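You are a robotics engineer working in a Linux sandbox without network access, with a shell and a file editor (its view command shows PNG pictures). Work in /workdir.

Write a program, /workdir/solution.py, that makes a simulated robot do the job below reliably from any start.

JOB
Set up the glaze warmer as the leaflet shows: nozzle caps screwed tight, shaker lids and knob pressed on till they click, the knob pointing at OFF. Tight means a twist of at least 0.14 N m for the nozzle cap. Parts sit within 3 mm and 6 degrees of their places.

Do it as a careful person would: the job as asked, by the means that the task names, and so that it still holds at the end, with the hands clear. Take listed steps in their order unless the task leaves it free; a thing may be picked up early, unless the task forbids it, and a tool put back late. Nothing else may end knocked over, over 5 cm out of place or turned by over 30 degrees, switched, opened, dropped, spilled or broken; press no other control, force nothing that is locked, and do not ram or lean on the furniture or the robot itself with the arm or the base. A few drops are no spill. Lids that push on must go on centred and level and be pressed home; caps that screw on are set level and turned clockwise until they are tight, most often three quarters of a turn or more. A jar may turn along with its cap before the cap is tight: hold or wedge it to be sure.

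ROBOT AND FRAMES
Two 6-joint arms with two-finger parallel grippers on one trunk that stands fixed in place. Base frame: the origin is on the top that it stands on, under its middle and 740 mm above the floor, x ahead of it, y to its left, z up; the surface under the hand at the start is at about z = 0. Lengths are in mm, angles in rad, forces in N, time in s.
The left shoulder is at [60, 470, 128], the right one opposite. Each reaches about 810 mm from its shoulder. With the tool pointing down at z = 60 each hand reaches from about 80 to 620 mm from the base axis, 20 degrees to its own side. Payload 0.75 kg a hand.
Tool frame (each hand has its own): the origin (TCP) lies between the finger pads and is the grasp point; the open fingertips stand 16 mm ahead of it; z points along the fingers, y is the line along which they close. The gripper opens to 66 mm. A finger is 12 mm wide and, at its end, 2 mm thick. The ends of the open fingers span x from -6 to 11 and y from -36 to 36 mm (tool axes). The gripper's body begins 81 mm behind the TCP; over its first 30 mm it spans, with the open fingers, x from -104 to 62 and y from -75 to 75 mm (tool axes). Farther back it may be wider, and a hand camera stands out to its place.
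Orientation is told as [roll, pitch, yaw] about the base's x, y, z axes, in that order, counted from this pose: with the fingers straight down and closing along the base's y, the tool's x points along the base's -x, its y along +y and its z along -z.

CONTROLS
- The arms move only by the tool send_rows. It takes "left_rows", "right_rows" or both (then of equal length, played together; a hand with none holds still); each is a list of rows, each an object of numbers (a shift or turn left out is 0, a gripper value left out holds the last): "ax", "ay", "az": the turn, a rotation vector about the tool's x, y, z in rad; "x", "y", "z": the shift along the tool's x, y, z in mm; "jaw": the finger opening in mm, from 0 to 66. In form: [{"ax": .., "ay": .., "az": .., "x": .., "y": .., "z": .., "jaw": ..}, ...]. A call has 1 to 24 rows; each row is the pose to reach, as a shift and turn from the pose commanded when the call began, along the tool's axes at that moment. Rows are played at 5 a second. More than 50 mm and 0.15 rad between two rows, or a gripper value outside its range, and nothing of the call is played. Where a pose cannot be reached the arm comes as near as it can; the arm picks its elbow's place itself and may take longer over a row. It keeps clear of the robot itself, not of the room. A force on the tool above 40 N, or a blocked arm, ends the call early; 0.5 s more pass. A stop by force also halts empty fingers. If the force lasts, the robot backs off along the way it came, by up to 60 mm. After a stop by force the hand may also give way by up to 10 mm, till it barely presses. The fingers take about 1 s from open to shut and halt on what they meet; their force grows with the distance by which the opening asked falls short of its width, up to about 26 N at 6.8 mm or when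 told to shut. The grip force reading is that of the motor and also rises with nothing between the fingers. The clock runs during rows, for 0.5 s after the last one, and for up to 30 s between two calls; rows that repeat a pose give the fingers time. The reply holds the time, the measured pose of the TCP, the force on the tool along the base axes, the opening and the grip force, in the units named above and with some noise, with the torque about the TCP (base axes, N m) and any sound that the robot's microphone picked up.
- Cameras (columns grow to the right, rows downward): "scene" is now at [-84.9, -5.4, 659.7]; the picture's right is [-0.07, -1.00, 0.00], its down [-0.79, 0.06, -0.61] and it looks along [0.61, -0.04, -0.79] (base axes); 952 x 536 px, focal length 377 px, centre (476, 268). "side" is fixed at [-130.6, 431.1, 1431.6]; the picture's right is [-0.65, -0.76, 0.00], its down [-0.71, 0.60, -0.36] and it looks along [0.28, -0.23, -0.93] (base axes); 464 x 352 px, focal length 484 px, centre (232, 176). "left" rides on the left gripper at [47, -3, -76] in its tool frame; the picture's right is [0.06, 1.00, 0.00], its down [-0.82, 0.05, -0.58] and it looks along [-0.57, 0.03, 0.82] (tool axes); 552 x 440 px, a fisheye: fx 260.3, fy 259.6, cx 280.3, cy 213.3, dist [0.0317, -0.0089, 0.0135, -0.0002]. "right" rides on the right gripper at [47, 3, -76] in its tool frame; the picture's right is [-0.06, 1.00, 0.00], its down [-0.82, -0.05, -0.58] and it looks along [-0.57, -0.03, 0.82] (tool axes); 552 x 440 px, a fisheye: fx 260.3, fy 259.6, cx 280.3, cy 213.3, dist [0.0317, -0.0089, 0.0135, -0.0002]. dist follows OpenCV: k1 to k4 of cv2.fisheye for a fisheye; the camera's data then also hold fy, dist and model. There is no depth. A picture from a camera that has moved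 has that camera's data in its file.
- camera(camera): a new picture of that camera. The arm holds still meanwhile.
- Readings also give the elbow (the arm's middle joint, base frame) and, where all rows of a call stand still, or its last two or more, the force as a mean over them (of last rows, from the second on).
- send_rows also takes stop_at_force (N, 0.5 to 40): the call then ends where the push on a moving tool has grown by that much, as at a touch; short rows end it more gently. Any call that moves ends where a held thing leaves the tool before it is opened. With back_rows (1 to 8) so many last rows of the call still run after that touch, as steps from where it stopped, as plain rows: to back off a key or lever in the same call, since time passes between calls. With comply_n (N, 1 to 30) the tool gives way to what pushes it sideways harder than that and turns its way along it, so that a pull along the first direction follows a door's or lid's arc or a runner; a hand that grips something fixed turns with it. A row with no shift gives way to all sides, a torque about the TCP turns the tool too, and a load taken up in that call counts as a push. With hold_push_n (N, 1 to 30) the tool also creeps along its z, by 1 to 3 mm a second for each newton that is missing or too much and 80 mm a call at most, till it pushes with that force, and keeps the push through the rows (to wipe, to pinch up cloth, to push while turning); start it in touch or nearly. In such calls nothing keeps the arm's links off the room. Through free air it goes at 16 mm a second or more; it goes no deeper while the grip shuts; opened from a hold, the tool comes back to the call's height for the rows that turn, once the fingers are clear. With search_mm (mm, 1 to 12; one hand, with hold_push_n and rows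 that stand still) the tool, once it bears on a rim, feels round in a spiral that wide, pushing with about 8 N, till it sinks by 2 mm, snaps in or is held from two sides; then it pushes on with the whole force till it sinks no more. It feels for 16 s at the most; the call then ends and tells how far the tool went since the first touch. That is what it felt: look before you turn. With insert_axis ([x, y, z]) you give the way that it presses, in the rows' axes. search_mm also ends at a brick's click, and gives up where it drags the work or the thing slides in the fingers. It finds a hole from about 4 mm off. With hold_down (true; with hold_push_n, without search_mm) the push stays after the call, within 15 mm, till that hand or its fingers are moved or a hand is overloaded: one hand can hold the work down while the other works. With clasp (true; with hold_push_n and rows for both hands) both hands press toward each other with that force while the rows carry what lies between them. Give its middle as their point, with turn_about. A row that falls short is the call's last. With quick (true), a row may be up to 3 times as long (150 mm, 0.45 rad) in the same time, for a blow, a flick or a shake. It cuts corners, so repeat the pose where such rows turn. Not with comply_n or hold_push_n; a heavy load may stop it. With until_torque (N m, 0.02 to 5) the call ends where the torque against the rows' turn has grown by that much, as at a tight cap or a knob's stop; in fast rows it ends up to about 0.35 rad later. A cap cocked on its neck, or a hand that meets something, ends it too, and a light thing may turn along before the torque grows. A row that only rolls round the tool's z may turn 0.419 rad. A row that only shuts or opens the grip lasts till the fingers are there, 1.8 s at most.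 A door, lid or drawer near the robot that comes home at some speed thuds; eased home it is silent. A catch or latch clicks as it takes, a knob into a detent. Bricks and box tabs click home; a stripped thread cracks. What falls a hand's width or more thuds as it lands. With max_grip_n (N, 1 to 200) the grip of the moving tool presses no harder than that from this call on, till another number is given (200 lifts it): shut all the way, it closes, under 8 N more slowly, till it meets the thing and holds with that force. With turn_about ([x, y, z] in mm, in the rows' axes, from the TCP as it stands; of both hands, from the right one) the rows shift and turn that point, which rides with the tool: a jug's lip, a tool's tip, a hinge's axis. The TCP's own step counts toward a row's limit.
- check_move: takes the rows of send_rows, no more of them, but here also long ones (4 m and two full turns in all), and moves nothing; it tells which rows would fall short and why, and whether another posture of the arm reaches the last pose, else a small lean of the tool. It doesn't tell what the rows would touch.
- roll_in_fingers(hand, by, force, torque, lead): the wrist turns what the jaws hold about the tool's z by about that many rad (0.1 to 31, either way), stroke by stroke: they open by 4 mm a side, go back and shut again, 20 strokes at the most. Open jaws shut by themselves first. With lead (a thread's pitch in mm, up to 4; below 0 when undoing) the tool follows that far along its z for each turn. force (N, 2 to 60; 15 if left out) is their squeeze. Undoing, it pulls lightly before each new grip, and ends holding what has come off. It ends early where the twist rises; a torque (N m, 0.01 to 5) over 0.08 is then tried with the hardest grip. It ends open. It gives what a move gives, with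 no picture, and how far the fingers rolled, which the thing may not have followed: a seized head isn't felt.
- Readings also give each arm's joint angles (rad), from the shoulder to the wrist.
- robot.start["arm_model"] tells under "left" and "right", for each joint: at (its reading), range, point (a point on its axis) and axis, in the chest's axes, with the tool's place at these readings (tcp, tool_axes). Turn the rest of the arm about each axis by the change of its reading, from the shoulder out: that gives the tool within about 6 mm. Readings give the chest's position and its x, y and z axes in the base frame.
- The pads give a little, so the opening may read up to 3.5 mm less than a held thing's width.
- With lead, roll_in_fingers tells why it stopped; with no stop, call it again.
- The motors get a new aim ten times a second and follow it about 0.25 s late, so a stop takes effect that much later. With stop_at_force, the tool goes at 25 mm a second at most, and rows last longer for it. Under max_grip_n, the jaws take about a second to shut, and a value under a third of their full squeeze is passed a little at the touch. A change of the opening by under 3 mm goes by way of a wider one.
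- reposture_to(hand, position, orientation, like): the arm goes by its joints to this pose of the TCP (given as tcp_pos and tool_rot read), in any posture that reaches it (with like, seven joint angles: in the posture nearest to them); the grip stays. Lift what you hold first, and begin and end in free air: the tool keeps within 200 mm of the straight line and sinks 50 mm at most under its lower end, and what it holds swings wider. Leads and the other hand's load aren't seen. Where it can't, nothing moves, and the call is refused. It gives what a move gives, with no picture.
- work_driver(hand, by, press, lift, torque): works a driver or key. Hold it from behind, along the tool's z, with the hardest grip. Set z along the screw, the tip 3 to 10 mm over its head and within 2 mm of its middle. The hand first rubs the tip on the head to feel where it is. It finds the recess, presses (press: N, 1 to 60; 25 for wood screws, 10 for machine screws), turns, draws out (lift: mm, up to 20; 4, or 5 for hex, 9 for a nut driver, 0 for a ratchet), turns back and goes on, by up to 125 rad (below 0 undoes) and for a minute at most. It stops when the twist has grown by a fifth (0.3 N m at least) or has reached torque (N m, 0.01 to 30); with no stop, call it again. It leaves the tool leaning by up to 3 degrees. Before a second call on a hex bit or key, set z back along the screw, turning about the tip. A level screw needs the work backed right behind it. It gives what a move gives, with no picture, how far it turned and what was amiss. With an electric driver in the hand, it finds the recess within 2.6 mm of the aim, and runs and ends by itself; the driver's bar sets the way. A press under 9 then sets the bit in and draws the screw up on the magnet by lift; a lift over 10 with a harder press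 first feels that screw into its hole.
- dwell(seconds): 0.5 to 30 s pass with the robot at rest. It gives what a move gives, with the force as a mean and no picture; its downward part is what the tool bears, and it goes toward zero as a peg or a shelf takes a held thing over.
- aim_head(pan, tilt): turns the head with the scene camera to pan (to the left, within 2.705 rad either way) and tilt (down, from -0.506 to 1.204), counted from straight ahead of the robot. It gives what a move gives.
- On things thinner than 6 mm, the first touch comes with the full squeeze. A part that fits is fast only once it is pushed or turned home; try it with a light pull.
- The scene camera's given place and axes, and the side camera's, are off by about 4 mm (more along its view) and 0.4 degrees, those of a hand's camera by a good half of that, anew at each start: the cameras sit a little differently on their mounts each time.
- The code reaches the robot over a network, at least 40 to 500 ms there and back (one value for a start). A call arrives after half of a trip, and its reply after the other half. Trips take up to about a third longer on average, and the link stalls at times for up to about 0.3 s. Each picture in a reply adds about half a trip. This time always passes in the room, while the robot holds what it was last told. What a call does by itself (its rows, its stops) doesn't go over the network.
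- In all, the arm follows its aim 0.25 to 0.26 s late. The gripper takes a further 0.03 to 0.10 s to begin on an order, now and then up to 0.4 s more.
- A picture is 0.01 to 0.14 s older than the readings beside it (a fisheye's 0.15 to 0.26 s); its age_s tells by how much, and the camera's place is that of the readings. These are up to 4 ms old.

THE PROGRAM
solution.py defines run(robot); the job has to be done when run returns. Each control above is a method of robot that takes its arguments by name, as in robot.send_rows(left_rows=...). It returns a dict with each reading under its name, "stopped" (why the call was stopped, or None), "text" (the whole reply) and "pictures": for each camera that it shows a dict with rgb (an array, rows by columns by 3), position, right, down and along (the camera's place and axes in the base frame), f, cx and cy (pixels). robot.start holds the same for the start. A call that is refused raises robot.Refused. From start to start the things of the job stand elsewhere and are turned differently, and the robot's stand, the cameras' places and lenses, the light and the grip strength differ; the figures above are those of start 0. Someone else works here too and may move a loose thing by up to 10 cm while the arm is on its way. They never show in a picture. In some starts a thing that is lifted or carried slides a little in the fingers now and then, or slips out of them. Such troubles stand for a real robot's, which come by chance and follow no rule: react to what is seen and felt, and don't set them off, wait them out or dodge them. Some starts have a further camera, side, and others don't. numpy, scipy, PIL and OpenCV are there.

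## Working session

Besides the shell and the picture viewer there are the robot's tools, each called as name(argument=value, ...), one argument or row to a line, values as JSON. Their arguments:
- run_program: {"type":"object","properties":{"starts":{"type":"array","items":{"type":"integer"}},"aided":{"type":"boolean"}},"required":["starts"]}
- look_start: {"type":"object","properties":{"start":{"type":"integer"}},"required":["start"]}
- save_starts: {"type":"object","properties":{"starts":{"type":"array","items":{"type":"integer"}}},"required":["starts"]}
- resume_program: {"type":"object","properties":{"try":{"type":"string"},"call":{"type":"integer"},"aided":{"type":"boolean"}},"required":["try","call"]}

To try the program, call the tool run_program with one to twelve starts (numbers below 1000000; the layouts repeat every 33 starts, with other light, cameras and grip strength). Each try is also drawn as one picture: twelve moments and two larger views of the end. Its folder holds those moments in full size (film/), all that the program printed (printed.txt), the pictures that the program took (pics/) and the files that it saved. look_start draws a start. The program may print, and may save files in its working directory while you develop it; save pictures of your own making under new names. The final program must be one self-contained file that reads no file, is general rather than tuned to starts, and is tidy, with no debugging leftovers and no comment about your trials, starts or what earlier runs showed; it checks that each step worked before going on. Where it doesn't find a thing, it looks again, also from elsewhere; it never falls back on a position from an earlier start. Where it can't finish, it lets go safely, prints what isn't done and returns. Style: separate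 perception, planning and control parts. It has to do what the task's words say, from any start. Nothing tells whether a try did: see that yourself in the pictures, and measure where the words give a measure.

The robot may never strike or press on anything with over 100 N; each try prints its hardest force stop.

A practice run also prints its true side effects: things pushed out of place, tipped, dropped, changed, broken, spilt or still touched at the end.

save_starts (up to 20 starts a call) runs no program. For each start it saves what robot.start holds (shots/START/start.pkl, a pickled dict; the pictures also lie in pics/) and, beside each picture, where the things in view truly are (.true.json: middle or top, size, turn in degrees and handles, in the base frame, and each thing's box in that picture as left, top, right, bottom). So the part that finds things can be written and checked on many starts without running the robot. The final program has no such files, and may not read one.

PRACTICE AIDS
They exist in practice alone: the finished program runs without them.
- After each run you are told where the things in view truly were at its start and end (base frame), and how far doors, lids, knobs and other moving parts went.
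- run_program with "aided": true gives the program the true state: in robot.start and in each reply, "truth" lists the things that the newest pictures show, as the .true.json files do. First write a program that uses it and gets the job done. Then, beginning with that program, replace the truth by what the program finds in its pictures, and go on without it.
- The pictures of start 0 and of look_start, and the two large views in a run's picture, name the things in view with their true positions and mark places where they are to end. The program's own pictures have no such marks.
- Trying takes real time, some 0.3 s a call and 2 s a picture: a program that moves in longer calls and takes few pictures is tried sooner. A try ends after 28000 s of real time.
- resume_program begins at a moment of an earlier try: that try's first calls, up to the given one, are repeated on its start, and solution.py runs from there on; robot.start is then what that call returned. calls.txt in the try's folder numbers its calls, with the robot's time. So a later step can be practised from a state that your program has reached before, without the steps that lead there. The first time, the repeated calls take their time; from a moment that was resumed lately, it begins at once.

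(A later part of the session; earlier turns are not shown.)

```bash
cd /workdir; cat src/c_picture.py src/d_world.py; tail -n +16 src/b_colours.py
```

```text
# ======================================================================================
# Perception: pictures, and fitting poses to their edges
# ======================================================================================

def sample(image, pixels):
    """The image's values at pixel positions of shape (n, m, 2), interpolated."""
    return cv2.remap(image, pixels.astype(np.float32), None, cv2.INTER_LINEAR, borderMode=cv2.BORDER_REPLICATE)


def nearest(image, pixels):
    """The image's values at the pixels nearest to these positions."""
    return image[np.clip(pixels[..., 1] + 0.5, 0, image.shape[0] - 1).astype(np.int32),
                 np.clip(pixels[..., 0] + 0.5, 0, image.shape[1] - 1).astype(np.int32)]


def disc(radius):
    return cv2.getStructuringElement(cv2.MORPH_ELLIPSE, (2 * int(radius) + 1,) * 2)


def tones_of(rgb):
    """Log brightness and two log colour ratios, freed of the camera's exposure and colour cast by
    means of the table top and the board."""
    logs = np.log(cv2.GaussianBlur(rgb.astype(np.float32), (0, 0), 0.55) + 12)
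    tones = np.dstack([logs.mean(2), logs[..., 0] - logs[..., 1], logs[..., 1] - logs[..., 2]])
    offsets = np.vstack([tones[::4, ::4].reshape(-1, 3) - known for known in GROUND_TONES])
    offsets = offsets[abs(offsets[:, 0]) < 0.7]
    cast_ = np.zeros(3)
    for width in (0.04, 0.04, 0.03, 0.03, 0.025, 0.025, 0.025):
        weights = np.exp(-0.5 * (length(offsets[:, 1:] - cast_[1:]) / width) ** 2)
        cast_ = weights @ offsets / (weights.sum() + 20)
    return tones - cast_.astype(np.float32)


class Palette:
    """How likely each colour is for each material, tabulated over a grid of tones."""
    LOW, CELL, COUNT = np.array([2.6, -0.9, -0.7]), np.array([0.1, 0.02, 0.025]), (36, 105, 92)

    def __init__(self):
        tones = (self.LOW + self.CELL * lattice(*map(range, self.COUNT))).astype(np.float32)
        density = np.full((len(tones), UNKNOWN + 1), 0.1, np.float32)
        for material, share, *numbers in COLOURS:
            mean, deviation = np.float32(numbers[:3]), np.float32(numbers[3:])
            distance = (((tones - mean) / deviation) ** 2).sum(1)
            density[:, material] += share / (15 * deviation.prod()) * (1 + distance / 8) ** -5.5
        density[:, UNKNOWN] = density.max(1)
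        self.log = np.log(density)
        self.plausible = np.minimum(1, 3 * np.sqrt(density / density[:, UNKNOWN:]))

    def index(self, tones):
        cells = np.clip(np.rint((tones - self.LOW) / self.CELL), 0, np.array(self.COUNT) - 1).astype(np.int32)
        return np.ravel_multi_index(tuple(cells.transpose(2, 0, 1)), self.COUNT).astype(np.int32)


PALETTE = Palette()


def camera_pose(data):
    u, _, v = np.linalg.svd(np.array([data["right"], data["down"], data["along"]]).T)
    return pose(u @ v, data["position"])


class Picture:
    """One camera picture with its lens and the camera's pose (x right, y down, z along the view)."""

    def __init__(self, data):
        self.rgb = np.asarray(data["rgb"])
        self.size = np.array(self.rgb.shape[1::-1])
        self.focal = np.float32([data["f"], data.get("fy", data["f"])])
        self.lens = np.float32(data["dist"]) if data.get("model") == "fisheye" else None
        self.middle = np.float32([data["cx"], data["cy"]]) - (0.5 if self.lens is None else 0)
        self.pose = camera_pose(data)
        self.doubt = spread(0.5 * DEG, 5)
        self.valid = np.ones(self.rgb.shape[:2], bool)
        if self.lens is not None:
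            rows, columns = np.indices(self.valid.shape)
            self.valid = np.hypot(columns - self.middle[0], rows - self.middle[1]) < FISHEYE_CIRCLE
        self.colours = PALETTE.index(tones_of(self.rgb))
        red, green, blue = self.rgb.astype(np.float32).transpose(2, 0, 1)
        self.contrast = np.dstack([(red + green + blue) / 3 + 30, 2 * (red - green), 1.5 * ((red + green) / 2 - blue)])

    @property
    def eye(self):
        return self.pose[:3, 3]

    def _bend(self, angle):
        square = angle * angle
        k1, k2, k3, k4 = self.lens
        return angle * (1 + square * (k1 + square * (k2 + square * (k3 + square * k4))))

    def project(self, points):
        return self.image_of((points - self.eye) @ self.pose[:3, :3])

    def image_of(self, local):
        if self.lens is None:
            scale = 1 / np.maximum(local[..., 2], 1e-3)
        else:
            radius = np.maximum(np.hypot(local[..., 0], local[..., 1]), 1e-9)
            scale = self._bend(np.arctan2(radius, local[..., 2])) / radius
        return local[..., :2] * scale[..., None] * self.focal + self.middle

    def rays(self, pixels):
        flat = (pixels - self.middle) / self.focal
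        radius = np.maximum(length(flat), 1e-9)
        if self.lens is None:
            angle = np.arctan(radius)
        else:
            angle = target = np.minimum(radius, 1.6)
            for _ in range(7):
                angle = angle * target / self._bend(angle)
        local = np.concatenate([flat * (np.sin(angle) / radius)[..., None], np.cos(angle)[..., None]], axis=-1)
        return local @ self.pose[:3, :3].T

    def shows(self, pixels):
        """Whether these pixels lie in the usable part of the picture."""
        index = np.clip(np.rint(pixels), 0, self.size - 1).astype(int)
        return np.all((pixels > 2) & (pixels < self.size - 3), axis=-1) & self.valid[index[..., 1], index[..., 0]]

    def scale_at(self, point):
        """Pixels per mm at a point."""
        offset = point - self.eye
        return self.focal[0] / max(length(offset) if self.lens is not None else offset @ self.pose[:3, 2], 1)


class Contour:
    """The lines that a body draws in a picture, and the picture's edges beside them."""
    STEP = 0.5

    def __init__(self, picture, body, others=(), limit=260):
        self.picture, self.body = picture, body
        points, spans = body.outline(picture.eye)
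        pixels = picture.project(points)
        extent = length(picture.project(points + 0.1 * spans) - pixels) * 10
        keep = np.flatnonzero(picture.shows(pixels) & (extent > 0.05))
        total = extent[keep].sum()
        if len(keep) > limit:
            keep = keep[np.unique(np.searchsorted(np.cumsum(extent[keep]), (np.arange(limit) + 0.5) * total / limit))]
            extent = np.maximum(extent, total / limit)
        sight = points[keep] - picture.eye
        depth, _ = cast([body] + [other for other in others if other is not body], picture.eye, unit(sight))
        keep = keep[depth > length(sight) - 1.5]
        self.points = carry(inverse(body.pose), points[keep])
        self.tangents = unit(spans[keep]) @ body.pose[:3, :3]
        self.extent = extent[keep]
        self.pixels, self.normals = self.trace()
        beside = self.pixels[:, None] + np.array([[-1.0], [1.0]]) * self.normals[:, None]
        self.materials = cast([body], picture.eye, picture.rays(beside.reshape(-1, 2)))[1].reshape(-1, 2)

    def __len__(self):
        return len(self.points)

    def trace(self):
        """Pixel positions and unit normals of the contour's pieces at the present poses."""
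        pixels = self.picture.project(carry(self.body.pose, self.points))
        along = unit(self.picture.project(carry(self.body.pose, self.points + 0.1 * self.tangents)) - pixels)
        return pixels, along[:, ::-1] * [1, -1]

    def scan(self, reach):
        """Finds the edges within `reach` pixels across each piece: their offsets and strengths (0 to 1)."""
        self.pixels, self.normals = self.trace()
        steps = np.arange(-reach - 1.5, reach + 1.6, self.STEP)
        across = self.pixels[:, None] + steps[:, None] * self.normals[:, None]
        along = (self.normals[:, ::-1] * [1, -1])[:, None]
        values = sum(sample(self.picture.contrast, across + shift * along) for shift in (-1.2, 0, 1.2)) / 3
        slope = length(values[:, 4:] + values[:, 3:-1] - values[:, 1:-3] - values[:, :-4]) / 3
        before, here, after = slope[:, :-2], slope[:, 1:-1], slope[:, 2:]
        peak = (here > before) & (here >= after) & self.picture.shows(across[:, 3:-3])
        self.offsets = steps[3:-3] + peak * self.STEP * (after - before) / np.maximum(4 * here - 2 * (before + after), 1e-6)
        self.strengths = peak * here ** 2 / (here ** 2 + (EDGE_SLOPE * values[:, 3:-3, 0]) ** 2)
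        colours = nearest(self.picture.colours, across)
        for side, beside in enumerate((colours[:, :-6], colours[:, 6:])):
            own, other = self.materials[:, side, None], self.materials[:, 1 - side, None]
            self.strengths *= np.where(own >= 0, 0.1 + 0.9 * PALETTE.plausible[beside, own],
                                       1 - 0.3 * PALETTE.plausible[beside, other])

    def match(self, blur):
        """For each piece, the way to its likeliest edge (pixels), the weight of that match, and how
        the piece moves across the picture per mm."""
        points = carry(self.body.pose, self.points)
        pixels = self.picture.project(points[:, None] + np.r_[[[0, 0, 0]], 0.05 * np.eye(3)])
        moved = np.einsum("nij,nj->ni", pixels - self.pixels[:, None], self.normals)
        gaps = self.offsets - moved[:, :1]
        odds = self.strengths ** 2 * np.exp(-0.5 * (gaps / blur) ** 2)
        total = odds.sum(1) + 1e-9
        return points, (odds * gaps).sum(1) / total, total / (total + 0.1), (moved[:, 1:] - moved[:, :1]) / 0.05

    def support(self, blur=1.2):
        """The share of the contour that lies on edges of the picture.  Creases may well be invisible."""
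        if not len(self):
            return 0.0
        self.scan(2.5)
        found = (np.minimum(1.5 * self.strengths, 1) * np.exp(-0.5 * (self.offsets / blur) ** 2)).max(1)
        return float(np.average(found, weights=self.extent * np.where(np.equal(*self.materials.T), 0.15 + 0.5 * found, 1)))


def fit(pairs, free, scenery, blurs, ties=(), means=None):
    """Moves the `free` pictures and bodies so that the contours of the (picture, body) `pairs` come to
    lie on edges.  Their poses (or `means`) and doubts are the prior and are replaced by the result.
    `blurs` are the match widths in pixels, coarse to fine.  A tie is (body, function) where the function gives
    the gradient and the value, in standard deviations, of a quantity that should be zero."""
    slots = {id(item): slice(6 * k, 6 * k + 6) for k, item in enumerate(free)}
    priors = [(item, (means or {}).get(item, item.pose), np.linalg.inv(item.doubt)) for item in free]
    for blur in blurs:
        contours = [Contour(picture, body, scenery, 700 if len(body.solids) > 5 else 220) for picture, body in pairs]
        contours = [contour for contour in contours if len(contour) > 3]
        for contour in contours:
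            contour.scan(np.ceil(2.5 * blur + 1))
        for _ in range(4):
            matrix, pull = np.zeros((6 * len(free),) * 2), np.zeros(6 * len(free))
            for item, mean, information in priors:
                slot = slots[id(item)]
                matrix[slot, slot] += information
                pull[slot] -= information @ twist_between(mean, item.pose)
            for item, function in ties:
                gradient, value = function(item)
                slot = slots[id(item)]
                matrix[slot, slot] += np.outer(gradient, gradient)
                pull[slot] -= gradient * value
            for contour in contours:
                points, gaps, weights, rates = contour.match(blur)
                rows = np.zeros((len(points), len(pull)))
                for item, sign in ((contour.body, 1), (contour.picture, -1)):
                    if id(item) in slots:
                        rows[:, slots[id(item)]] = sign * np.c_[cross(points - item.pose[:3, 3], rates), rates]
                weights = weights * np.minimum(contour.extent / 8, 1) / (0.3 + 0.25 * blur) ** 2
                matrix += rows.T @ (rows * weights[:, None])
                pull += rows.T @ (gaps * weights)
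            step = np.linalg.solve(matrix, pull)
            for item in free:
                item.pose = twisted(item.pose, step[slots[id(item)]])
    covariance = np.linalg.inv(matrix)
    for item in free:
        item.doubt = covariance[slots[id(item)], slots[id(item)]]



# ======================================================================================
# Perception: what is known of the hands and of the table
# ======================================================================================

class Drift:
    """How far a tool truly lies from where its motors read it, as a twist that varies smoothly with
    the joint angles: a Gaussian process that learns from the hand's pictures."""
    FRAMES = ((1.2 * DEG, 3), (1.8 * DEG, 4), (1.5 * DEG, 2), (1.2 * DEG, 1.5))
    RIPPLES = ((0.9, 0.8 * DEG, 4.0), (0.15, 0.12 * DEG, 0.6))
    WEIGHTS = np.array([0.7, 1, 1, 1, 1, 0.35])
    MEMORY = 70

    def __init__(self, chain):
        self.chain = chain
        self.joints, self.rows, self.values = np.zeros((0, 6)), np.zeros((0, 6, 6)), np.zeros((0, 6))
        self.pulls, self.steady, self.precision = np.zeros((0, 6)), np.zeros(6 * len(self.FRAMES)), np.zeros((0, 0))
        self.latest = np.zeros(6)

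    def _basis(self, joints):
        """Twists that are constant in the base, the turret, the wrist and the tool."""
        tool = self.chain.forward(joints)[..., :3, :3]
        frames = (np.eye(3), about(2, self.chain.sense * joints[..., 0]),
                  tool @ about(2, -self.chain.sense * joints[..., 5]), tool)
        basis = np.zeros(joints.shape + (6 * len(frames),))
        for k, (frame, (turns, shifts)) in enumerate(zip(frames, self.FRAMES)):
            basis[..., :3, 6 * k:6 * k + 3], basis[..., 3:, 6 * k + 3:6 * k + 6] = turns * frame, shifts * frame
        return basis

    def _ripples(self, first, second):
        square = cdist(first * self.WEIGHTS, second * self.WEIGHTS, "sqeuclidean")
        return [(np.exp(-0.5 * square / width ** 2), spread(turns, shifts)) for width, turns, shifts in self.RIPPLES]

    def _covariance(self, first, second):
        steady = self._basis(first).reshape(-1, len(self.steady)) @ self._basis(second).reshape(-1, len(self.steady)).T
        return steady + sum(np.kron(near, size) for near, size in self._ripples(first, second))

    def _noise(self, joints):
        jacobian = 0.0005 * self.chain.jacobian(joints)
        return jacobian @ jacobian.T + spread(0.02 * DEG, 0.1)

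    def at(self, joints):
        flat = joints.reshape(-1, 6)
        ripple = sum(near @ self.pulls @ size for near, size in self._ripples(flat, self.joints))
        nearness = np.exp(-0.5 * cdist(flat, self.joints[-1:], "sqeuclidean") / 0.4 ** 2).sum(1, keepdims=True)
        return (self._basis(flat) @ self.steady + ripple + nearness * self.latest).reshape(joints.shape)

    def doubt(self, joints):
        link = self._covariance(joints[None], self.joints)
        return self._covariance(joints[None], joints[None]) + self._noise(joints) - link @ self.precision @ link.T

    def learn(self, joints, before, after):
        """Takes in what a picture added: `before` and `after` are the twist's mean and covariance."""
        scale = np.r_[[DEG] * 3, 1, 1, 1]
        old, new = (np.linalg.inv(doubt / np.outer(scale, scale)) for _, doubt in (before, after))
        gains, axes = np.linalg.eigh(new - old)
        gains = np.sqrt(np.maximum(gains, 1e-4))
        rows = gains[:, None] * axes.T / scale
        value = rows @ before[0] + np.where(gains > 0.02, axes.T @ new @ ((after[0] - before[0]) / scale) / gains, 0)
        keep = np.flatnonzero((length((self.joints - joints) * self.WEIGHTS) > 0.02)
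                              | (length(self.rows[:, :, 3:]).sum(1) > 3 * length(rows[:, 3:]).sum()))
        if len(keep) >= self.MEMORY:
            apart = cdist(self.joints[keep], self.joints[keep]) + 9 * np.tri(len(keep))
            keep = np.delete(keep, apart[:-8].min(1).argmin())
        self.joints, self.rows, self.values = (np.r_[known[keep], [fresh]] for known, fresh in
                                               ((self.joints, joints), (self.rows, rows), (self.values, value)))
        rows = block_diag(*self.rows)
        prior = self._covariance(self.joints, self.joints) + block_diag(*map(self._noise, self.joints))
        gain = np.linalg.solve(rows @ prior @ rows.T + np.eye(len(rows)), rows).T
        self.precision, self.pulls = gain @ rows, (gain @ self.values.ravel()).reshape(-1, 6)
        self.steady = np.einsum("nij,ni->j", self._basis(self.joints), self.pulls)
        self.latest = self.latest + after[0] - self.at(joints)


def box_points(box, pitch):
    """Points on the surface of a box (x0, x1, y0, y1, z0, z1)."""
    ends = np.reshape(box[:6], (3, 2))
    points = lattice(*(np.linspace(a, b, int(np.ceil((b - a) / pitch)) + 1) for a, b in ends))
    return points[((points == ends[:, 0]) | (points == ends[:, 1])).any(1)]


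class Hand:
    """An arm as it is read and as it truly stands, and what it holds."""
    LINK_RADII = np.repeat([42, 38, 44], [8, 8, 3])

    def __init__(self, name, start):
        self.name = name
        self.chain = Chain(np.add(start["chest position"], start["arm_model"][name]["point"][1]))
        self.drift = Drift(self.chain)
        self.load, self.hold = None, np.eye(4)
        self.read(start)
        self.mount = self.told_mount = inverse(self.chain.forward(self.joints)) @ camera_pose(start["pictures"][name])

    def read(self, reply):
        roll, pitch, yaw = reply[f"{self.name}_tool_rot"]
        self.joints = np.delete(reply[f"{self.name}_joint angles"], 2)
        self.gap = reply[f"{self.name}_finger_gap"]
        self.agree_with(pose(about(2, yaw) @ about(1, pitch) @ about(0, roll) @ DOWN, reply[f"{self.name}_tcp_pos"]))

    def agree_with(self, reading):
        """Sharpens the coarse joint angles by a reading of the tool's pose."""
        weights = np.repeat([1 / 0.0004, 1 / 0.12], 3)
        rows = self.chain.jacobian(self.joints) * weights[:, None]
        miss = twist_between(self.chain.forward(self.joints), reading) * weights
        self.joints = self.joints + np.linalg.solve(rows.T @ rows + np.eye(6) / 0.001 ** 2, rows.T @ miss)

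    def tool_at(self, joints):
        return twisted(self.chain.forward(joints), self.drift.at(joints))

    @property
    def tool(self):
        return self.tool_at(self.joints)

    def joints_for(self, tools, rounds=3):
        """The joint readings at which the tool truly has these poses."""
        joints = self.chain.solve(tools)
        for _ in range(rounds):
            joints = self.chain.solve(twisted(tools, -self.drift.at(np.maximum(joints, self.chain.LOW))))
        return joints

    def link_balls(self, joints):
        """Middles of the balls, of LINK_RADII, that enclose the arm up to the gripper's motor."""
        tool, _, places = self.chain.links(joints)
        shoulder, elbow, wrist = (places[..., k, None, :] for k in (1, 2, 3))
        shares = np.linspace(1 / 8, 1, 8)[:, None]
        return np.concatenate([shoulder + shares * (elbow - shoulder), elbow + shares * (wrist - elbow),
                               wrist + shares[:3] * 120 * tool[..., None, :3, 2]], axis=-2)


class Thing(Body):
    """One of the things on the table.  It is `known` once it has been seen, until it is missed."""

    def __init__(self, kind, place=None):
        super().__init__(kind.solids, np.eye(4) if place is None else place)
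        self.kind, self.known, self.seated, self.support = kind, place is not None, False, np.nan

    @property
    def centre(self):
        return carry(self.pose, self.kind.centre)


class World:
    """The warmer, the things round it and the two hands."""

    def __init__(self, start):
        self.hands = [Hand(name, start) for name in ("left", "right")]
        self.warmer, self.leaflet = Thing(WARMER), Thing(LEAFLET)
        self.parts = [Thing(kind) for kind in (INSERT, PLATE, *BOTTLES, *SHAKERS, KNOB, THERMOMETER, *[CAP, LID] * 3)]
        self.robot = Body([lathe([(radius, 0, UNKNOWN), (radius, top, UNKNOWN), (0, top, UNKNOWN)], (x, y, 0), 3, 500)
                           for x, y, radius, top in ROBOT_POSTS], np.eye(4))

    def other(self, hand):
        return self.hands[1 - self.hands.index(hand)]

    def standing(self):
        """The parts whose place is known and that no hand holds."""
        return [part for part in self.parts if part.known and all(part is not hand.load for hand in self.hands)]

    def scenery(self):
        return [thing for thing in (self.warmer, self.leaflet) if thing.known] + self.standing() + [self.robot]

    def ground(self, points):
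        """The height of whatever would bear a thing at these points."""
        height = np.zeros(points.shape[:-1])
        if self.warmer.known:
            local = carry(inverse(self.warmer.pose), points)
            for box in WARMER.bounds[:GROUND_BOXES]:
                height[footprint_distance(local, box) < 0] = box[5]
        return height

    def lowered(self, kind, poses):
        """The poses, moved up or down till the thing touches the ground."""
        points = carry(poses, kind.outside)
        return shifted(poses, (self.ground(points) - points[..., 2]).max(-1)[..., None] * Z)

    def nearest_rest(self, kind, place):
        """The pose nearest to this one in which the thing lies flat."""
        up = place[2, :3]
        spins = about(2, [-heading(-up)]) if kind.folds == ROUND else kind.spins[:, :3, :3]
        ups = np.array([(rest @ spin)[2] for rest in kind.rests for spin in spins])
        level = turned_about(place, swing(place[:3, :3] @ ups[(ups @ up).argmax()], Z), carry(place, kind.centre))
        return self.lowered(kind, level)
    (WOOD, 0.13, 4.59, 0.237, 0.349, 0.21, 0.020, 0.031),
    (CREAM, 0.45, 5.29, 0.035, 0.108, 0.19, 0.015, 0.025),
    (CREAM, 0.38, 4.93, 0.054, 0.164, 0.21, 0.016, 0.026),
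    (CREAM, 0.17, 4.78, 0.116, 0.226, 0.16, 0.021, 0.021),
    (WHITE, 0.45, 5.38, 0.019, 0.057, 0.12, 0.016, 0.021),
    (WHITE, 0.38, 5.13, 0.034, 0.092, 0.16, 0.018, 0.021),
    (WHITE, 0.17, 4.84, 0.069, 0.154, 0.17, 0.043, 0.032),
    (STEEL, 0.48, 5.00, 0.010, 0.048, 0.19, 0.012, 0.021),
    (STEEL, 0.26, 5.44, 0.004, 0.007, 0.15, 0.013, 0.021),
    (STEEL, 0.12, 4.89, 0.036, 0.086, 0.18, 0.021, 0.023),
    (STEEL, 0.09, 4.61, 0.215, 0.328, 0.17, 0.025, 0.042),
    (STEEL, 0.05, 4.77, 0.120, 0.174, 0.17, 0.030, 0.040),
    (STEEL, 0.10, 4.80, -0.030, 0.090, 0.22, 0.030, 0.030),
    (BLACK, 0.54, 4.03, -0.008, 0.006, 0.21, 0.017, 0.028),
    (BLACK, 0.40, 4.63, 0.004, 0.002, 0.37, 0.014, 0.018),
    (BLACK, 0.07, 3.90, 0.080, 0.129, 0.38, 0.036, 0.064),
    (BROWN, 0.53, 3.86, 0.379, 0.448, 0.19, 0.034, 0.032),
    (BROWN, 0.26, 4.09, 0.182, 0.201, 0.22, 0.087, 0.053),
    (BROWN, 0.21, 4.18, 0.300, 0.412, 0.25, 0.025, 0.037),
    (PINK, 0.46, 4.89, 0.540, -0.096, 0.14, 0.070, 0.027),
    (PINK, 0.28, 4.77, 0.345, 0.039, 0.24, 0.110, 0.053),
    (PINK, 0.26, 4.67, 0.592, 0.004, 0.15, 0.039, 0.052),
    (GREEN, 0.46, 4.62, -0.264, 0.438, 0.17, 0.049, 0.096),
    (GREEN, 0.37, 4.53, -0.388, 0.685, 0.16, 0.027, 0.084),
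    (GREEN, 0.16, 4.45, -0.216, 0.785, 0.14, 0.084, 0.083),
    (RED, 0.39, 4.24, 0.736, 0.139, 0.18, 0.142, 0.029),
    (RED, 0.33, 4.17, 0.656, 0.351, 0.17, 0.093, 0.035),
    (RED, 0.28, 4.67, 0.677, 0.072, 0.16, 0.086, 0.019),
    (YELLOW, 0.51, 4.80, 0.167, 0.797, 0.18, 0.024, 0.129),
    (YELLOW, 0.49, 4.39, 0.228, 0.858, 0.17, 0.038, 0.138),
    (BLUE, 0.36, 4.56, -0.331, -0.248, 0.33, 0.039, 0.025),
    (BLUE, 0.35, 4.54, -0.442, -0.300, 0.22, 0.043, 0.023),
    (BLUE, 0.28, 4.33, -0.223, -0.146, 0.26, 0.062, 0.058),
    (PAN, 0.45, 4.49, 0.023, 0.056, 0.24, 0.023, 0.025),
    (PAN, 0.23, 4.60, -0.006, 0.118, 0.15, 0.068, 0.030),
    (PAN, 0.13, 4.41, 0.212, 0.313, 0.19, 0.020, 0.035),
    (PAN, 0.12, 4.47, 0.136, 0.206, 0.17, 0.031, 0.036),
    (PAN, 0.08, 5.20, 0.009, 0.010, 0.36, 0.013, 0.026),
]
```

```bash
cd /workdir; cat src/e_search.py
```

```text
# ======================================================================================
# Perception: finding things in pictures
# ======================================================================================

RANDOM = np.random.default_rng(1)
SEARCH_AREA = lattice(np.arange(-60, 760, 4), np.arange(-800, 800, 4), [0])


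def edge_directions(picture, *blurs):
    """Per pixel, how clearly an edge runs there, as a vector at twice the angle of its normal."""
    image = cv2.GaussianBlur(picture.contrast, (0, 0), 0.7)
    across, down = (cv2.Sobel(image, -1, *order) / (8 * image[..., :1]) for order in ((1, 0), (0, 1)))
    a, b, c = ((first * second).sum(2) for first, second in ((across, across), (across, down), (down, down)))
    energy = a + c
    strength = picture.valid / (0.5 * energy + cv2.GaussianBlur(energy, (0, 0), 2.5) + (0.5 * EDGE_SLOPE) ** 2)
    sharp = np.dstack([(a - c) * strength, 2 * b * strength])
    return [cv2.GaussianBlur(sharp, (0, 0), blur) * np.float32(np.hypot(blur, 1.2) / 2) for blur in blurs]


def doubled(normals):
    """Unit vectors at twice the angle."""
    across, down = normals[..., 0], normals[..., 1]
    return np.stack([across ** 2 - down ** 2, 2 * across * down], axis=-1)


def best_twist(picture, bodies, scenery, doubt):
    """The twist of a camera, within `doubt`, after which the bodies' contours best run along edges."""
    contours = [Contour(picture, body, scenery, 150 if body.kind is WARMER else 20 + 100 // len(bodies)) for body in bodies]
    contours = [contour for contour in contours if len(contour)]
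    if not contours:
        return np.zeros(6)
    points = np.vstack([carry(contour.body.pose, contour.points) for contour in contours]) - picture.eye
    weights = np.concatenate([contour.extent for contour in contours])
    wanted = doubled(np.vstack([contour.normals for contour in contours])) * weights[:, None] / (weights.sum() + 100)
    directions, root = edge_directions(picture, 2.5)[0], np.linalg.cholesky(doubt)
    draws = 1.3 * RANDOM.normal(size=(1000, 6)) * RANDOM.choice([0.4, 1], (1000, 1))
    for width in (0.35, 0.2, 0.1, 0):
        twists = draws @ root.T
        moved = np.float32(points - twists[:, None, 3:]) @ np.float32(turn(twists[:, :3]) @ picture.pose[:3, :3])
        scores = (sample(directions, picture.image_of(moved)) * wanted).sum((1, 2)) - 0.001 * (draws ** 2).sum(1)
        draws = np.repeat(draws[np.argsort(-scores)[:15]], 15, axis=0) + width * RANDOM.normal(size=(225, 6))
    return root @ draws[0]


class Aspects:
    """How a kind of thing looks from all round: sample points of its skin and of its contours."""
    HEIGHTS, ANGLES = np.linspace(-0.995, 0.995, 200), 2.399963 * np.arange(200)
    DIRECTIONS = np.c_[np.sqrt(1 - HEIGHTS ** 2) * np.cos(ANGLES), np.sqrt(1 - HEIGHTS ** 2) * np.sin(ANGLES), HEIGHTS]

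    def __init__(self, kind):
        self.kind, self.body = kind, Body(kind.solids, np.eye(4))
        shape = len(self.DIRECTIONS), int(30 + kind.radius * 0.6)
        self.skin, self.edges, self.tangents = np.zeros((3, *shape, 3), np.float32)
        self.materials, self.areas = np.zeros(shape, int), np.zeros(shape[0])

    def toward(self, eyes):
        """The numbers of the aspects that are seen from these places in the thing's frame."""
        numbers = ((eyes - self.kind.centre) @ self.DIRECTIONS.T).argmax(1)
        for number in np.unique(numbers[self.areas[numbers] == 0]):
            self._draw(number)
        return numbers

    def _draw(self, number):
        kind, direction, count = self.kind, self.DIRECTIONS[number], self.skin.shape[1]
        eye = kind.centre + direction * (200 + kind.radius * 1.5)
        screen = kind.radius * (2 * (np.outer(np.arange(12 * count), [0.754878, 0.569840]) % 1) - 1)
        rays = unit(kind.centre + screen @ turn(swing(Z, direction))[:, :2].T - eye)
        points, spans = self.body.outline(eye)
        sight = unit(points - eye)
        aside = unit(cross(sight, spans))
        depth, materials = cast([self.body], eye, np.r_[rays, sight, unit(points + aside - eye), unit(points - aside - eye)])
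        hits = np.flatnonzero(materials[:len(rays)] >= 0)
        chosen = np.resize(hits, count)
        self.skin[number], self.materials[number] = eye + rays[chosen] * depth[chosen, None], materials[chosen]
        self.areas[number] = 4 * kind.radius ** 2 * len(hits) / len(rays)
        _, left, right = materials[len(rays):].reshape(3, -1)
        shown = depth[len(rays):len(rays) + len(points)] > length(points - eye) - 1.5
        extent = np.cumsum(shown * length(cross(sight, spans)) * np.where(left == right, 0.3, 1))
        chosen = np.searchsorted(extent, (np.arange(count) + 0.5) * extent[-1] / count)
        self.edges[number], self.tangents[number] = points[chosen], unit(spans[chosen])


aspects_of = functools.cache(Aspects)


class Evidence:
    """What a picture shows beyond the bodies that are accounted for."""

    def __init__(self, picture, bodies, elsewhere=UNKNOWN):
        self.picture = picture
        columns, rows = (np.arange(0.5, size, 2) for size in picture.size)
        self.rays = picture.rays(lattice(rows, columns)[:, ::-1])
        self.depth = np.full((len(rows), len(columns)), np.inf)
        self.materials = np.full(self.depth.shape, elsewhere)
        self.directions = edge_directions(picture, 3.5, 2, 1)
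        self.account_for(bodies)

    def account_for(self, bodies):
        depth, materials = (image.reshape(self.depth.shape) for image in cast(bodies, self.picture.eye, self.rays))
        nearer = depth < self.depth
        self.depth[nearer], self.materials[nearer] = depth[nearer], materials[nearer]
        self.expected = np.full(self.picture.valid.shape, -9, np.float32)
        for material in np.unique(self.materials):
            zone = cv2.resize(cv2.dilate(np.uint8(self.materials == material), disc(1)), tuple(self.picture.size)) > 0
            self.expected[zone] = np.maximum(self.expected[zone], PALETTE.log[self.picture.colours[zone], material])

    def odds(self, material):
        """Per pixel, the log odds that it shows this material instead of what is expected."""
        return np.clip(PALETTE.log[self.picture.colours, material] - self.expected, -3, 3) * self.picture.valid

    def heat(self, material, places):
        """The log odds for a material round each place, and whether the place is in view."""
        _, row, column, seen = self._spots(carry(inverse(self.picture.pose), places).astype(np.float32))
        return np.array([seen * cv2.blur(np.maximum(self.odds(material), -1), (5, 5))[row, column], seen])

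    def weigh(self, kind, poses, sharpness):
        """For each pose: the weight of what is in view of the thing, and times that weight the mean
        log odds of its colours and the mean strength of its edges."""
        picture, aspects, result = self.picture, aspects_of(kind), np.zeros((3, len(poses)))
        middles = picture.project(carry(poses, kind.centre))
        near = np.flatnonzero(np.all((middles > -kind.radius) & (middles < picture.size + kind.radius), axis=1))
        if not len(near):
            return result
        local = (inverse(picture.pose) @ poses[near]).astype(np.float32)
        numbers = aspects.toward(-np.einsum("nij,ni->nj", local[:, :3, :3], local[:, :3, 3]))
        points = carry(local, aspects.skin[numbers])
        _, row, column, seen = self._spots(points)
        odds = PALETTE.log[picture.colours[row, column], aspects.materials[numbers]] - self.expected[row, column]
        size = aspects.areas[numbers] * picture.focal[0] / np.maximum(length(points[:, 0]), 100)
        result[:2, near] = size * seen.mean(1), size * (seen * np.clip(odds, -3, 3)).mean(1)
        pixels, _, _, seen = self._spots(carry(local, aspects.edges[numbers]))
        along = unit(picture.image_of(carry(local, aspects.edges[numbers] + aspects.tangents[numbers])) - pixels)
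        strength = -(sample(self.directions[sharpness], pixels) * doubled(along)).sum(-1)
        result[2, near] = result[0, near] * (seen * np.maximum(strength, -0.1)).sum(1) / (seen.sum(1) + 2)
        return result

    def overflow(self, contour):
        """The share of a silhouette beyond which the thing's colour goes on, unaccounted for."""
        piece, side = np.nonzero(contour.materials < 0)
        beyond = contour.pixels[piece] + contour.normals[piece] * (9 * side - 4.5)[:, None]
        odds = PALETTE.log[nearest(self.picture.colours, beyond), contour.body.kind.colour] - nearest(self.expected, beyond)
        return np.sum((odds > 1.5) & self.picture.shows(beyond)) / (len(piece) + 1)

    def _spots(self, points):
        """Where points of the camera's frame show, and whether they are in plain view."""
        picture = self.picture
        pixels = picture.image_of(points)
        column, row = (np.clip(pixels[..., k] + 0.5, 0, picture.size[k] - 1).astype(int) for k in range(2))
        inside = (column > 0) & (row > 0) & (column < picture.size[0] - 1) & (row < picture.size[1] - 1)
        return pixels, row, column, inside & picture.valid[row, column] & (length(points) < self.depth[row // 2, column // 2] + 5)


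@dataclass(eq=False)
class Sighting:
    """A thing as it may lie: how much of the pictures it explains, how well its colours suit on
    average, and the share of its contours that lie on edges."""
    thing: Thing
    score: float
    suits: float
    support: float

    @property
    def merit(self):
        return self.score * self.support ** 3

    def reaches(self, standard):
        return self.suits > 0 and self.support + 0.08 * min(self.suits - 2, 0) > standard


class Search:
    """Finds things in a set of pictures by trying poses and comparing colours, then edges."""

    def __init__(self, world, views):
        self.world, self.views = world, views

    def _scores(self, kind, poses, sharpness=2):
        weight, colours, edges = sum(view.weigh(kind, poses, sharpness) for view in self.views)
        return np.maximum(colours + 0.3 * weight, 0) * (0.05 + np.maximum(edges, 0) / (weight + 50)) ** (1 + sharpness / 2)

    def _likely_places(self, kind, count, near, within):
        """Places above the table at which the pictures agree on the kind's colour, unaccounted for."""
        places = SEARCH_AREA[length((SEARCH_AREA - near)[:, :2]) < within]
        heights = {round(self.world.lowered(kind, pose(rest, -1e4 * X))[2] @ np.r_[kind.centre, 1], -1) for rest in kind.rests}
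        places = np.vstack([places + (self.world.ground(places) + height)[:, None] * Z for height in heights])
        heat, weight = sum(view.heat(kind.colour, places) for view in self.views)
        weights = np.maximum(heat / (weight + 0.7) - 0.15, 0) ** 2
        if not weights.any():
            return places[:0]
        cells = np.unique(places[:, :2] // (2 * kind.radius) @ [1, 1000], return_inverse=True)[1]
        weights = weights / (np.bincount(cells, weights)[cells] + 3) ** 0.7
        return places[RANDOM.choice(len(places), count, p=weights / weights.sum())] + RANDOM.normal(size=(count, 3)) * 2

    def _scattered(self, kind, places):
        """Random resting poses with some part of the thing at each place; on a step, most lean downhill."""
        rests = np.array(kind.rests)[RANDOM.integers(len(kind.rests), size=len(places))]
        rotations = about(2, RANDOM.uniform(-np.pi, np.pi, len(places))) @ rests
        anchors = (RANDOM.choice(kind.outside, len(places)) - kind.centre) * RANDOM.random((len(places), 1))
        middles = places - np.einsum("nij,nj->ni", rotations, anchors)
        points = carry(pose(rotations), kind.outside[:32] - kind.centre)
        ground = self.world.ground(points + middles[:, None])
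        uphill = unit(np.einsum("ni,nij->nj", ground - ground.mean(1, keepdims=True), points) * [1, 1, 0])
        angles = np.maximum(RANDOM.uniform(-0.4, 1, (len(places), 1)), 0) * 17 / kind.radius
        rotations = turn(cross(uphill, Z) * angles) @ rotations
        return self.world.lowered(kind, pose(rotations, middles - rotations @ kind.centre))

    def _jittered(self, kind, poses, width):
        widths = width * RANDOM.choice([0.4, 1, 2.5], (len(poses), 1))
        turns = RANDOM.normal(size=(len(poses), 3)) * widths * min(0.5, 15 / kind.radius)
        turns[RANDOM.random(len(poses)) < 0.6, :2] = 0
        turns[RANDOM.random(len(poses)) < 0.1] = np.pi * Z
        rotations = turn(turns) @ poses[:, :3, :3]
        middles = carry(poses, kind.centre) + RANDOM.normal(size=turns.shape) * widths * (2.5 + 0.07 * kind.radius)
        return self.world.lowered(kind, pose(rotations, middles - rotations @ kind.centre))

    def _climb(self, kind, crowds):
        """The best pose near each crowd of poses, with its score."""
        for sharpness, width, keep in ((0, 1, 10), (0, 0.8, 8), (1, 0.5, 6), (1, 0.3, 4), (2, 0.15, 3), (2, 0, 1)):
            scores = self._scores(kind, crowds.reshape(-1, 4, 4), sharpness).reshape(crowds.shape[:2])
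            best = crowds[np.arange(len(crowds))[:, None], np.argsort(-scores, axis=1)[:, :keep]]
            young = np.repeat(best, 14, axis=1)
            crowds = np.concatenate([best, self._jittered(kind, young.reshape(-1, 4, 4), width).reshape(young.shape)], 1)
        return crowds[:, 0], scores.max(1)

    def sightings(self, kind, count, near, within):
        """The likeliest poses of such a thing at up to `count` places."""
        places = self._likely_places(kind, 3000 if within > 200 else 1500, near, within)
        if not len(places):
            return []
        poses = self._scattered(kind, places)
        middles, scores, crowds = carry(poses, kind.centre), self._scores(kind, poses, 0), []
        least = 0.1 * scores.max()
        while len(crowds) < count * len(kind.rests) and scores.max() > least:
            first = scores.argmax()
            close = np.flatnonzero((length(middles - middles[first]) < min(1.2 * kind.radius, 45))
                                   & (poses[:, 2, :3] @ poses[first, 2, :3] > 0.8))
            best = poses[np.resize(close[np.argsort(-scores[close])], 12)]
            crowds.append(np.r_[best, self._jittered(kind, np.repeat(best, 10, axis=0), 1)])
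            scores[close] = 0
        if not crowds:
            return []
        poses, scores = self._climb(kind, np.array(crowds))
        return [self.examine(kind, poses[k]) for k in np.argsort(-scores)[:count] if scores[k] > 0.15 * scores.max()]

    def examine(self, kind, place):
        """Fits a thing to the edges from about this pose on, both lying flat and propped up."""
        flat, propped = Thing(kind, self.world.nearest_rest(kind, place)), Thing(kind, place)
        propped.doubt = spread(12 * DEG, 8)
        self._fit(propped, (3, 2, 1.2), [(propped, self._touching)])
        rest = self.world.nearest_rest(kind, propped.pose)
        flat.pose = max(flat.pose, rest, key=lambda choice: self._scores(kind, choice[None], 1)[0])
        flat.doubt = spread([0.1 * DEG, 0.1 * DEG, 12 * DEG], [8, 8, 0.15])
        self._fit(flat, (3, 2, 1.2))
        flat, propped = self.rate(flat), self.rate(propped)
        slant = length(twist_between(rest, propped.thing.pose)[:3])
        on_step = np.ptp(self.world.ground(carry(propped.thing.pose, kind.outside))) > 0
        propped.support -= (0.02 if on_step else 0.06 + 0.2 * slant) + 0.5 * max(slant - 0.75, 0)
        return propped if propped.support > flat.support else flat

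    def _touching(self, thing):
        points = carry(thing.pose, thing.kind.outside)
        gaps = points[:, 2] - self.world.ground(points)
        return np.r_[cross(points[gaps.argmin()] - thing.pose[:3, 3], Z), Z] / 1.5, gaps.min() / 1.5

    def _views_of(self, thing):
        points = carry(thing.pose, thing.kind.outside)
        return [view for view in self.views if view.picture.shows(view.picture.project(points)).mean() > 0.25]

    def _fit(self, thing, blurs, ties=()):
        fit([(view.picture, thing) for view in self._views_of(thing)], [thing], self.world.scenery(), blurs, ties)

    def rate(self, thing):
        total, weight = 0.0, 10.0
        for view in self._views_of(thing):
            contour = Contour(view.picture, thing, self.world.scenery())
            if len(contour):
                total += contour.extent.sum() * (contour.support() - 0.5 * view.overflow(contour))
                weight += contour.extent.sum()
        return self.rescored(Sighting(thing, 0, 0, total / weight))

    def rescored(self, sighting):
        thing = sighting.thing
        weight, score, _ = sum(view.weigh(thing.kind, thing.pose[None], 2)[:, 0] for view in self.views)
        return Sighting(thing, score, score / (weight + 20), sighting.support)

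    def is_free(self, thing):
        """Whether no known thing takes up the same room."""
        return all(min(box_distance(carry(inverse(a.pose) @ b.pose, b.kind.outside), box).min() for box in a.kind.bounds) > -6
                   for other in self.world.standing() if not other.seated for a, b in ((thing, other), (other, thing)))

    def find(self, parts, standard, near, within):
        """Gives missing parts the poses that explain the pictures best, the clearest first."""
        waiting = [part for part in parts if not part.known]
        kinds = [part.kind for part in waiting]
        rivals = [sighting for kind in dict.fromkeys(kinds)
                  for sighting in self.sightings(kind, kinds.count(kind) + 3, near, within)]
        while True:
            rivals = [rival for rival in rivals if rival.reaches(standard) and rival.thing.kind in kinds and self.is_free(rival.thing)]
            if not rivals:
                return
            best = max(rivals, key=lambda rival: rival.merit)
            part = waiting.pop(kinds.index(best.thing.kind))
            kinds.remove(part.kind)
            part.pose, part.known = best.thing.pose, True
            part.doubt = 2 * best.thing.doubt + spread([0, 0, 1 * DEG], [1, 1, 0])
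            for view in self.views:
                view.account_for([part])
            rivals = [self.rescored(rival) for rival in rivals if rival is not best]


def find_warmer(world, picture):
    """Finds the warmer with its board, and the leaflet, in a picture of the scene."""
    view = Evidence(picture, [world.robot], TABLE)
    wood = np.flatnonzero((view.odds(WOOD)[::2, ::2].ravel() > 2) & (view.rays[:, 2] < -0.5))
    if len(wood) < 500:
        return False
    middle = np.median(picture.eye - view.rays[wood] * picture.eye[2] / view.rays[wood, 2:], axis=0)
    draws = np.r_[middle[0] - 50, middle[1], 0] + RANDOM.normal(size=(1500, 3)) * [40, 90, 0.15]
    for width in (1, 0.5, 0.25, 0.12, 0):
        poses = pose(about(2, draws[:, 2]), draws * [1, 1, 0])
        best = np.argsort(-view.weigh(WARMER, poses, 0)[1])[:10]
        draws = np.repeat(draws[best], 20, axis=0) + width * RANDOM.normal(size=(200, 3)) * [12, 12, 0.03]
    warmer = world.warmer
    warmer.pose, warmer.doubt = poses[best[0]], spread([1e-4, 1e-4, 0.015], [10, 10, 0.01])
    arm = lever(picture.eye - warmer.pose[:3, 3])
    twist = best_twist(picture, [warmer], [], arm @ warmer.doubt @ arm.T)
    warmer.pose = picture.pose @ inverse(twisted(picture.pose, twist)) @ warmer.pose
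    fit([(picture, warmer)], [picture, warmer], [], (4, 3, 2, 1.4, 1))
    warmer.pose = pose(about(2, heading(warmer.pose[:3, 0])), warmer.pose[:3, 3] * [1, 1, 0])
    warmer.doubt = spread(1e-4, 1e-2)
    warmer.known = Contour(picture, warmer).support() > 0.3
    if warmer.known:
        find_leaflet(world, picture)
    return warmer.known


def find_leaflet(world, picture):
    leaflet, directions = world.leaflet, edge_directions(picture, 2)[0]
    leaflet.pose, leaflet.known = world.warmer.pose @ LEAFLET_POSE, True
    contour = Contour(picture, leaflet, [world.warmer], 100)
    poses = twisted(leaflet.pose, RANDOM.normal(size=(4000, 6)) * [0, 0, 0.03, 10, 30, 0])
    scores = sample(directions, picture.project(carry(poses, contour.points))) * doubled(contour.normals)
    leaflet.pose, leaflet.doubt = poses[scores.sum((1, 2)).argmax()], spread([1e-4, 1e-4, 0.02], [6, 6, 0.01])
    fit([(picture, leaflet)], [leaflet], [world.warmer], (3, 2, 1.2))
```

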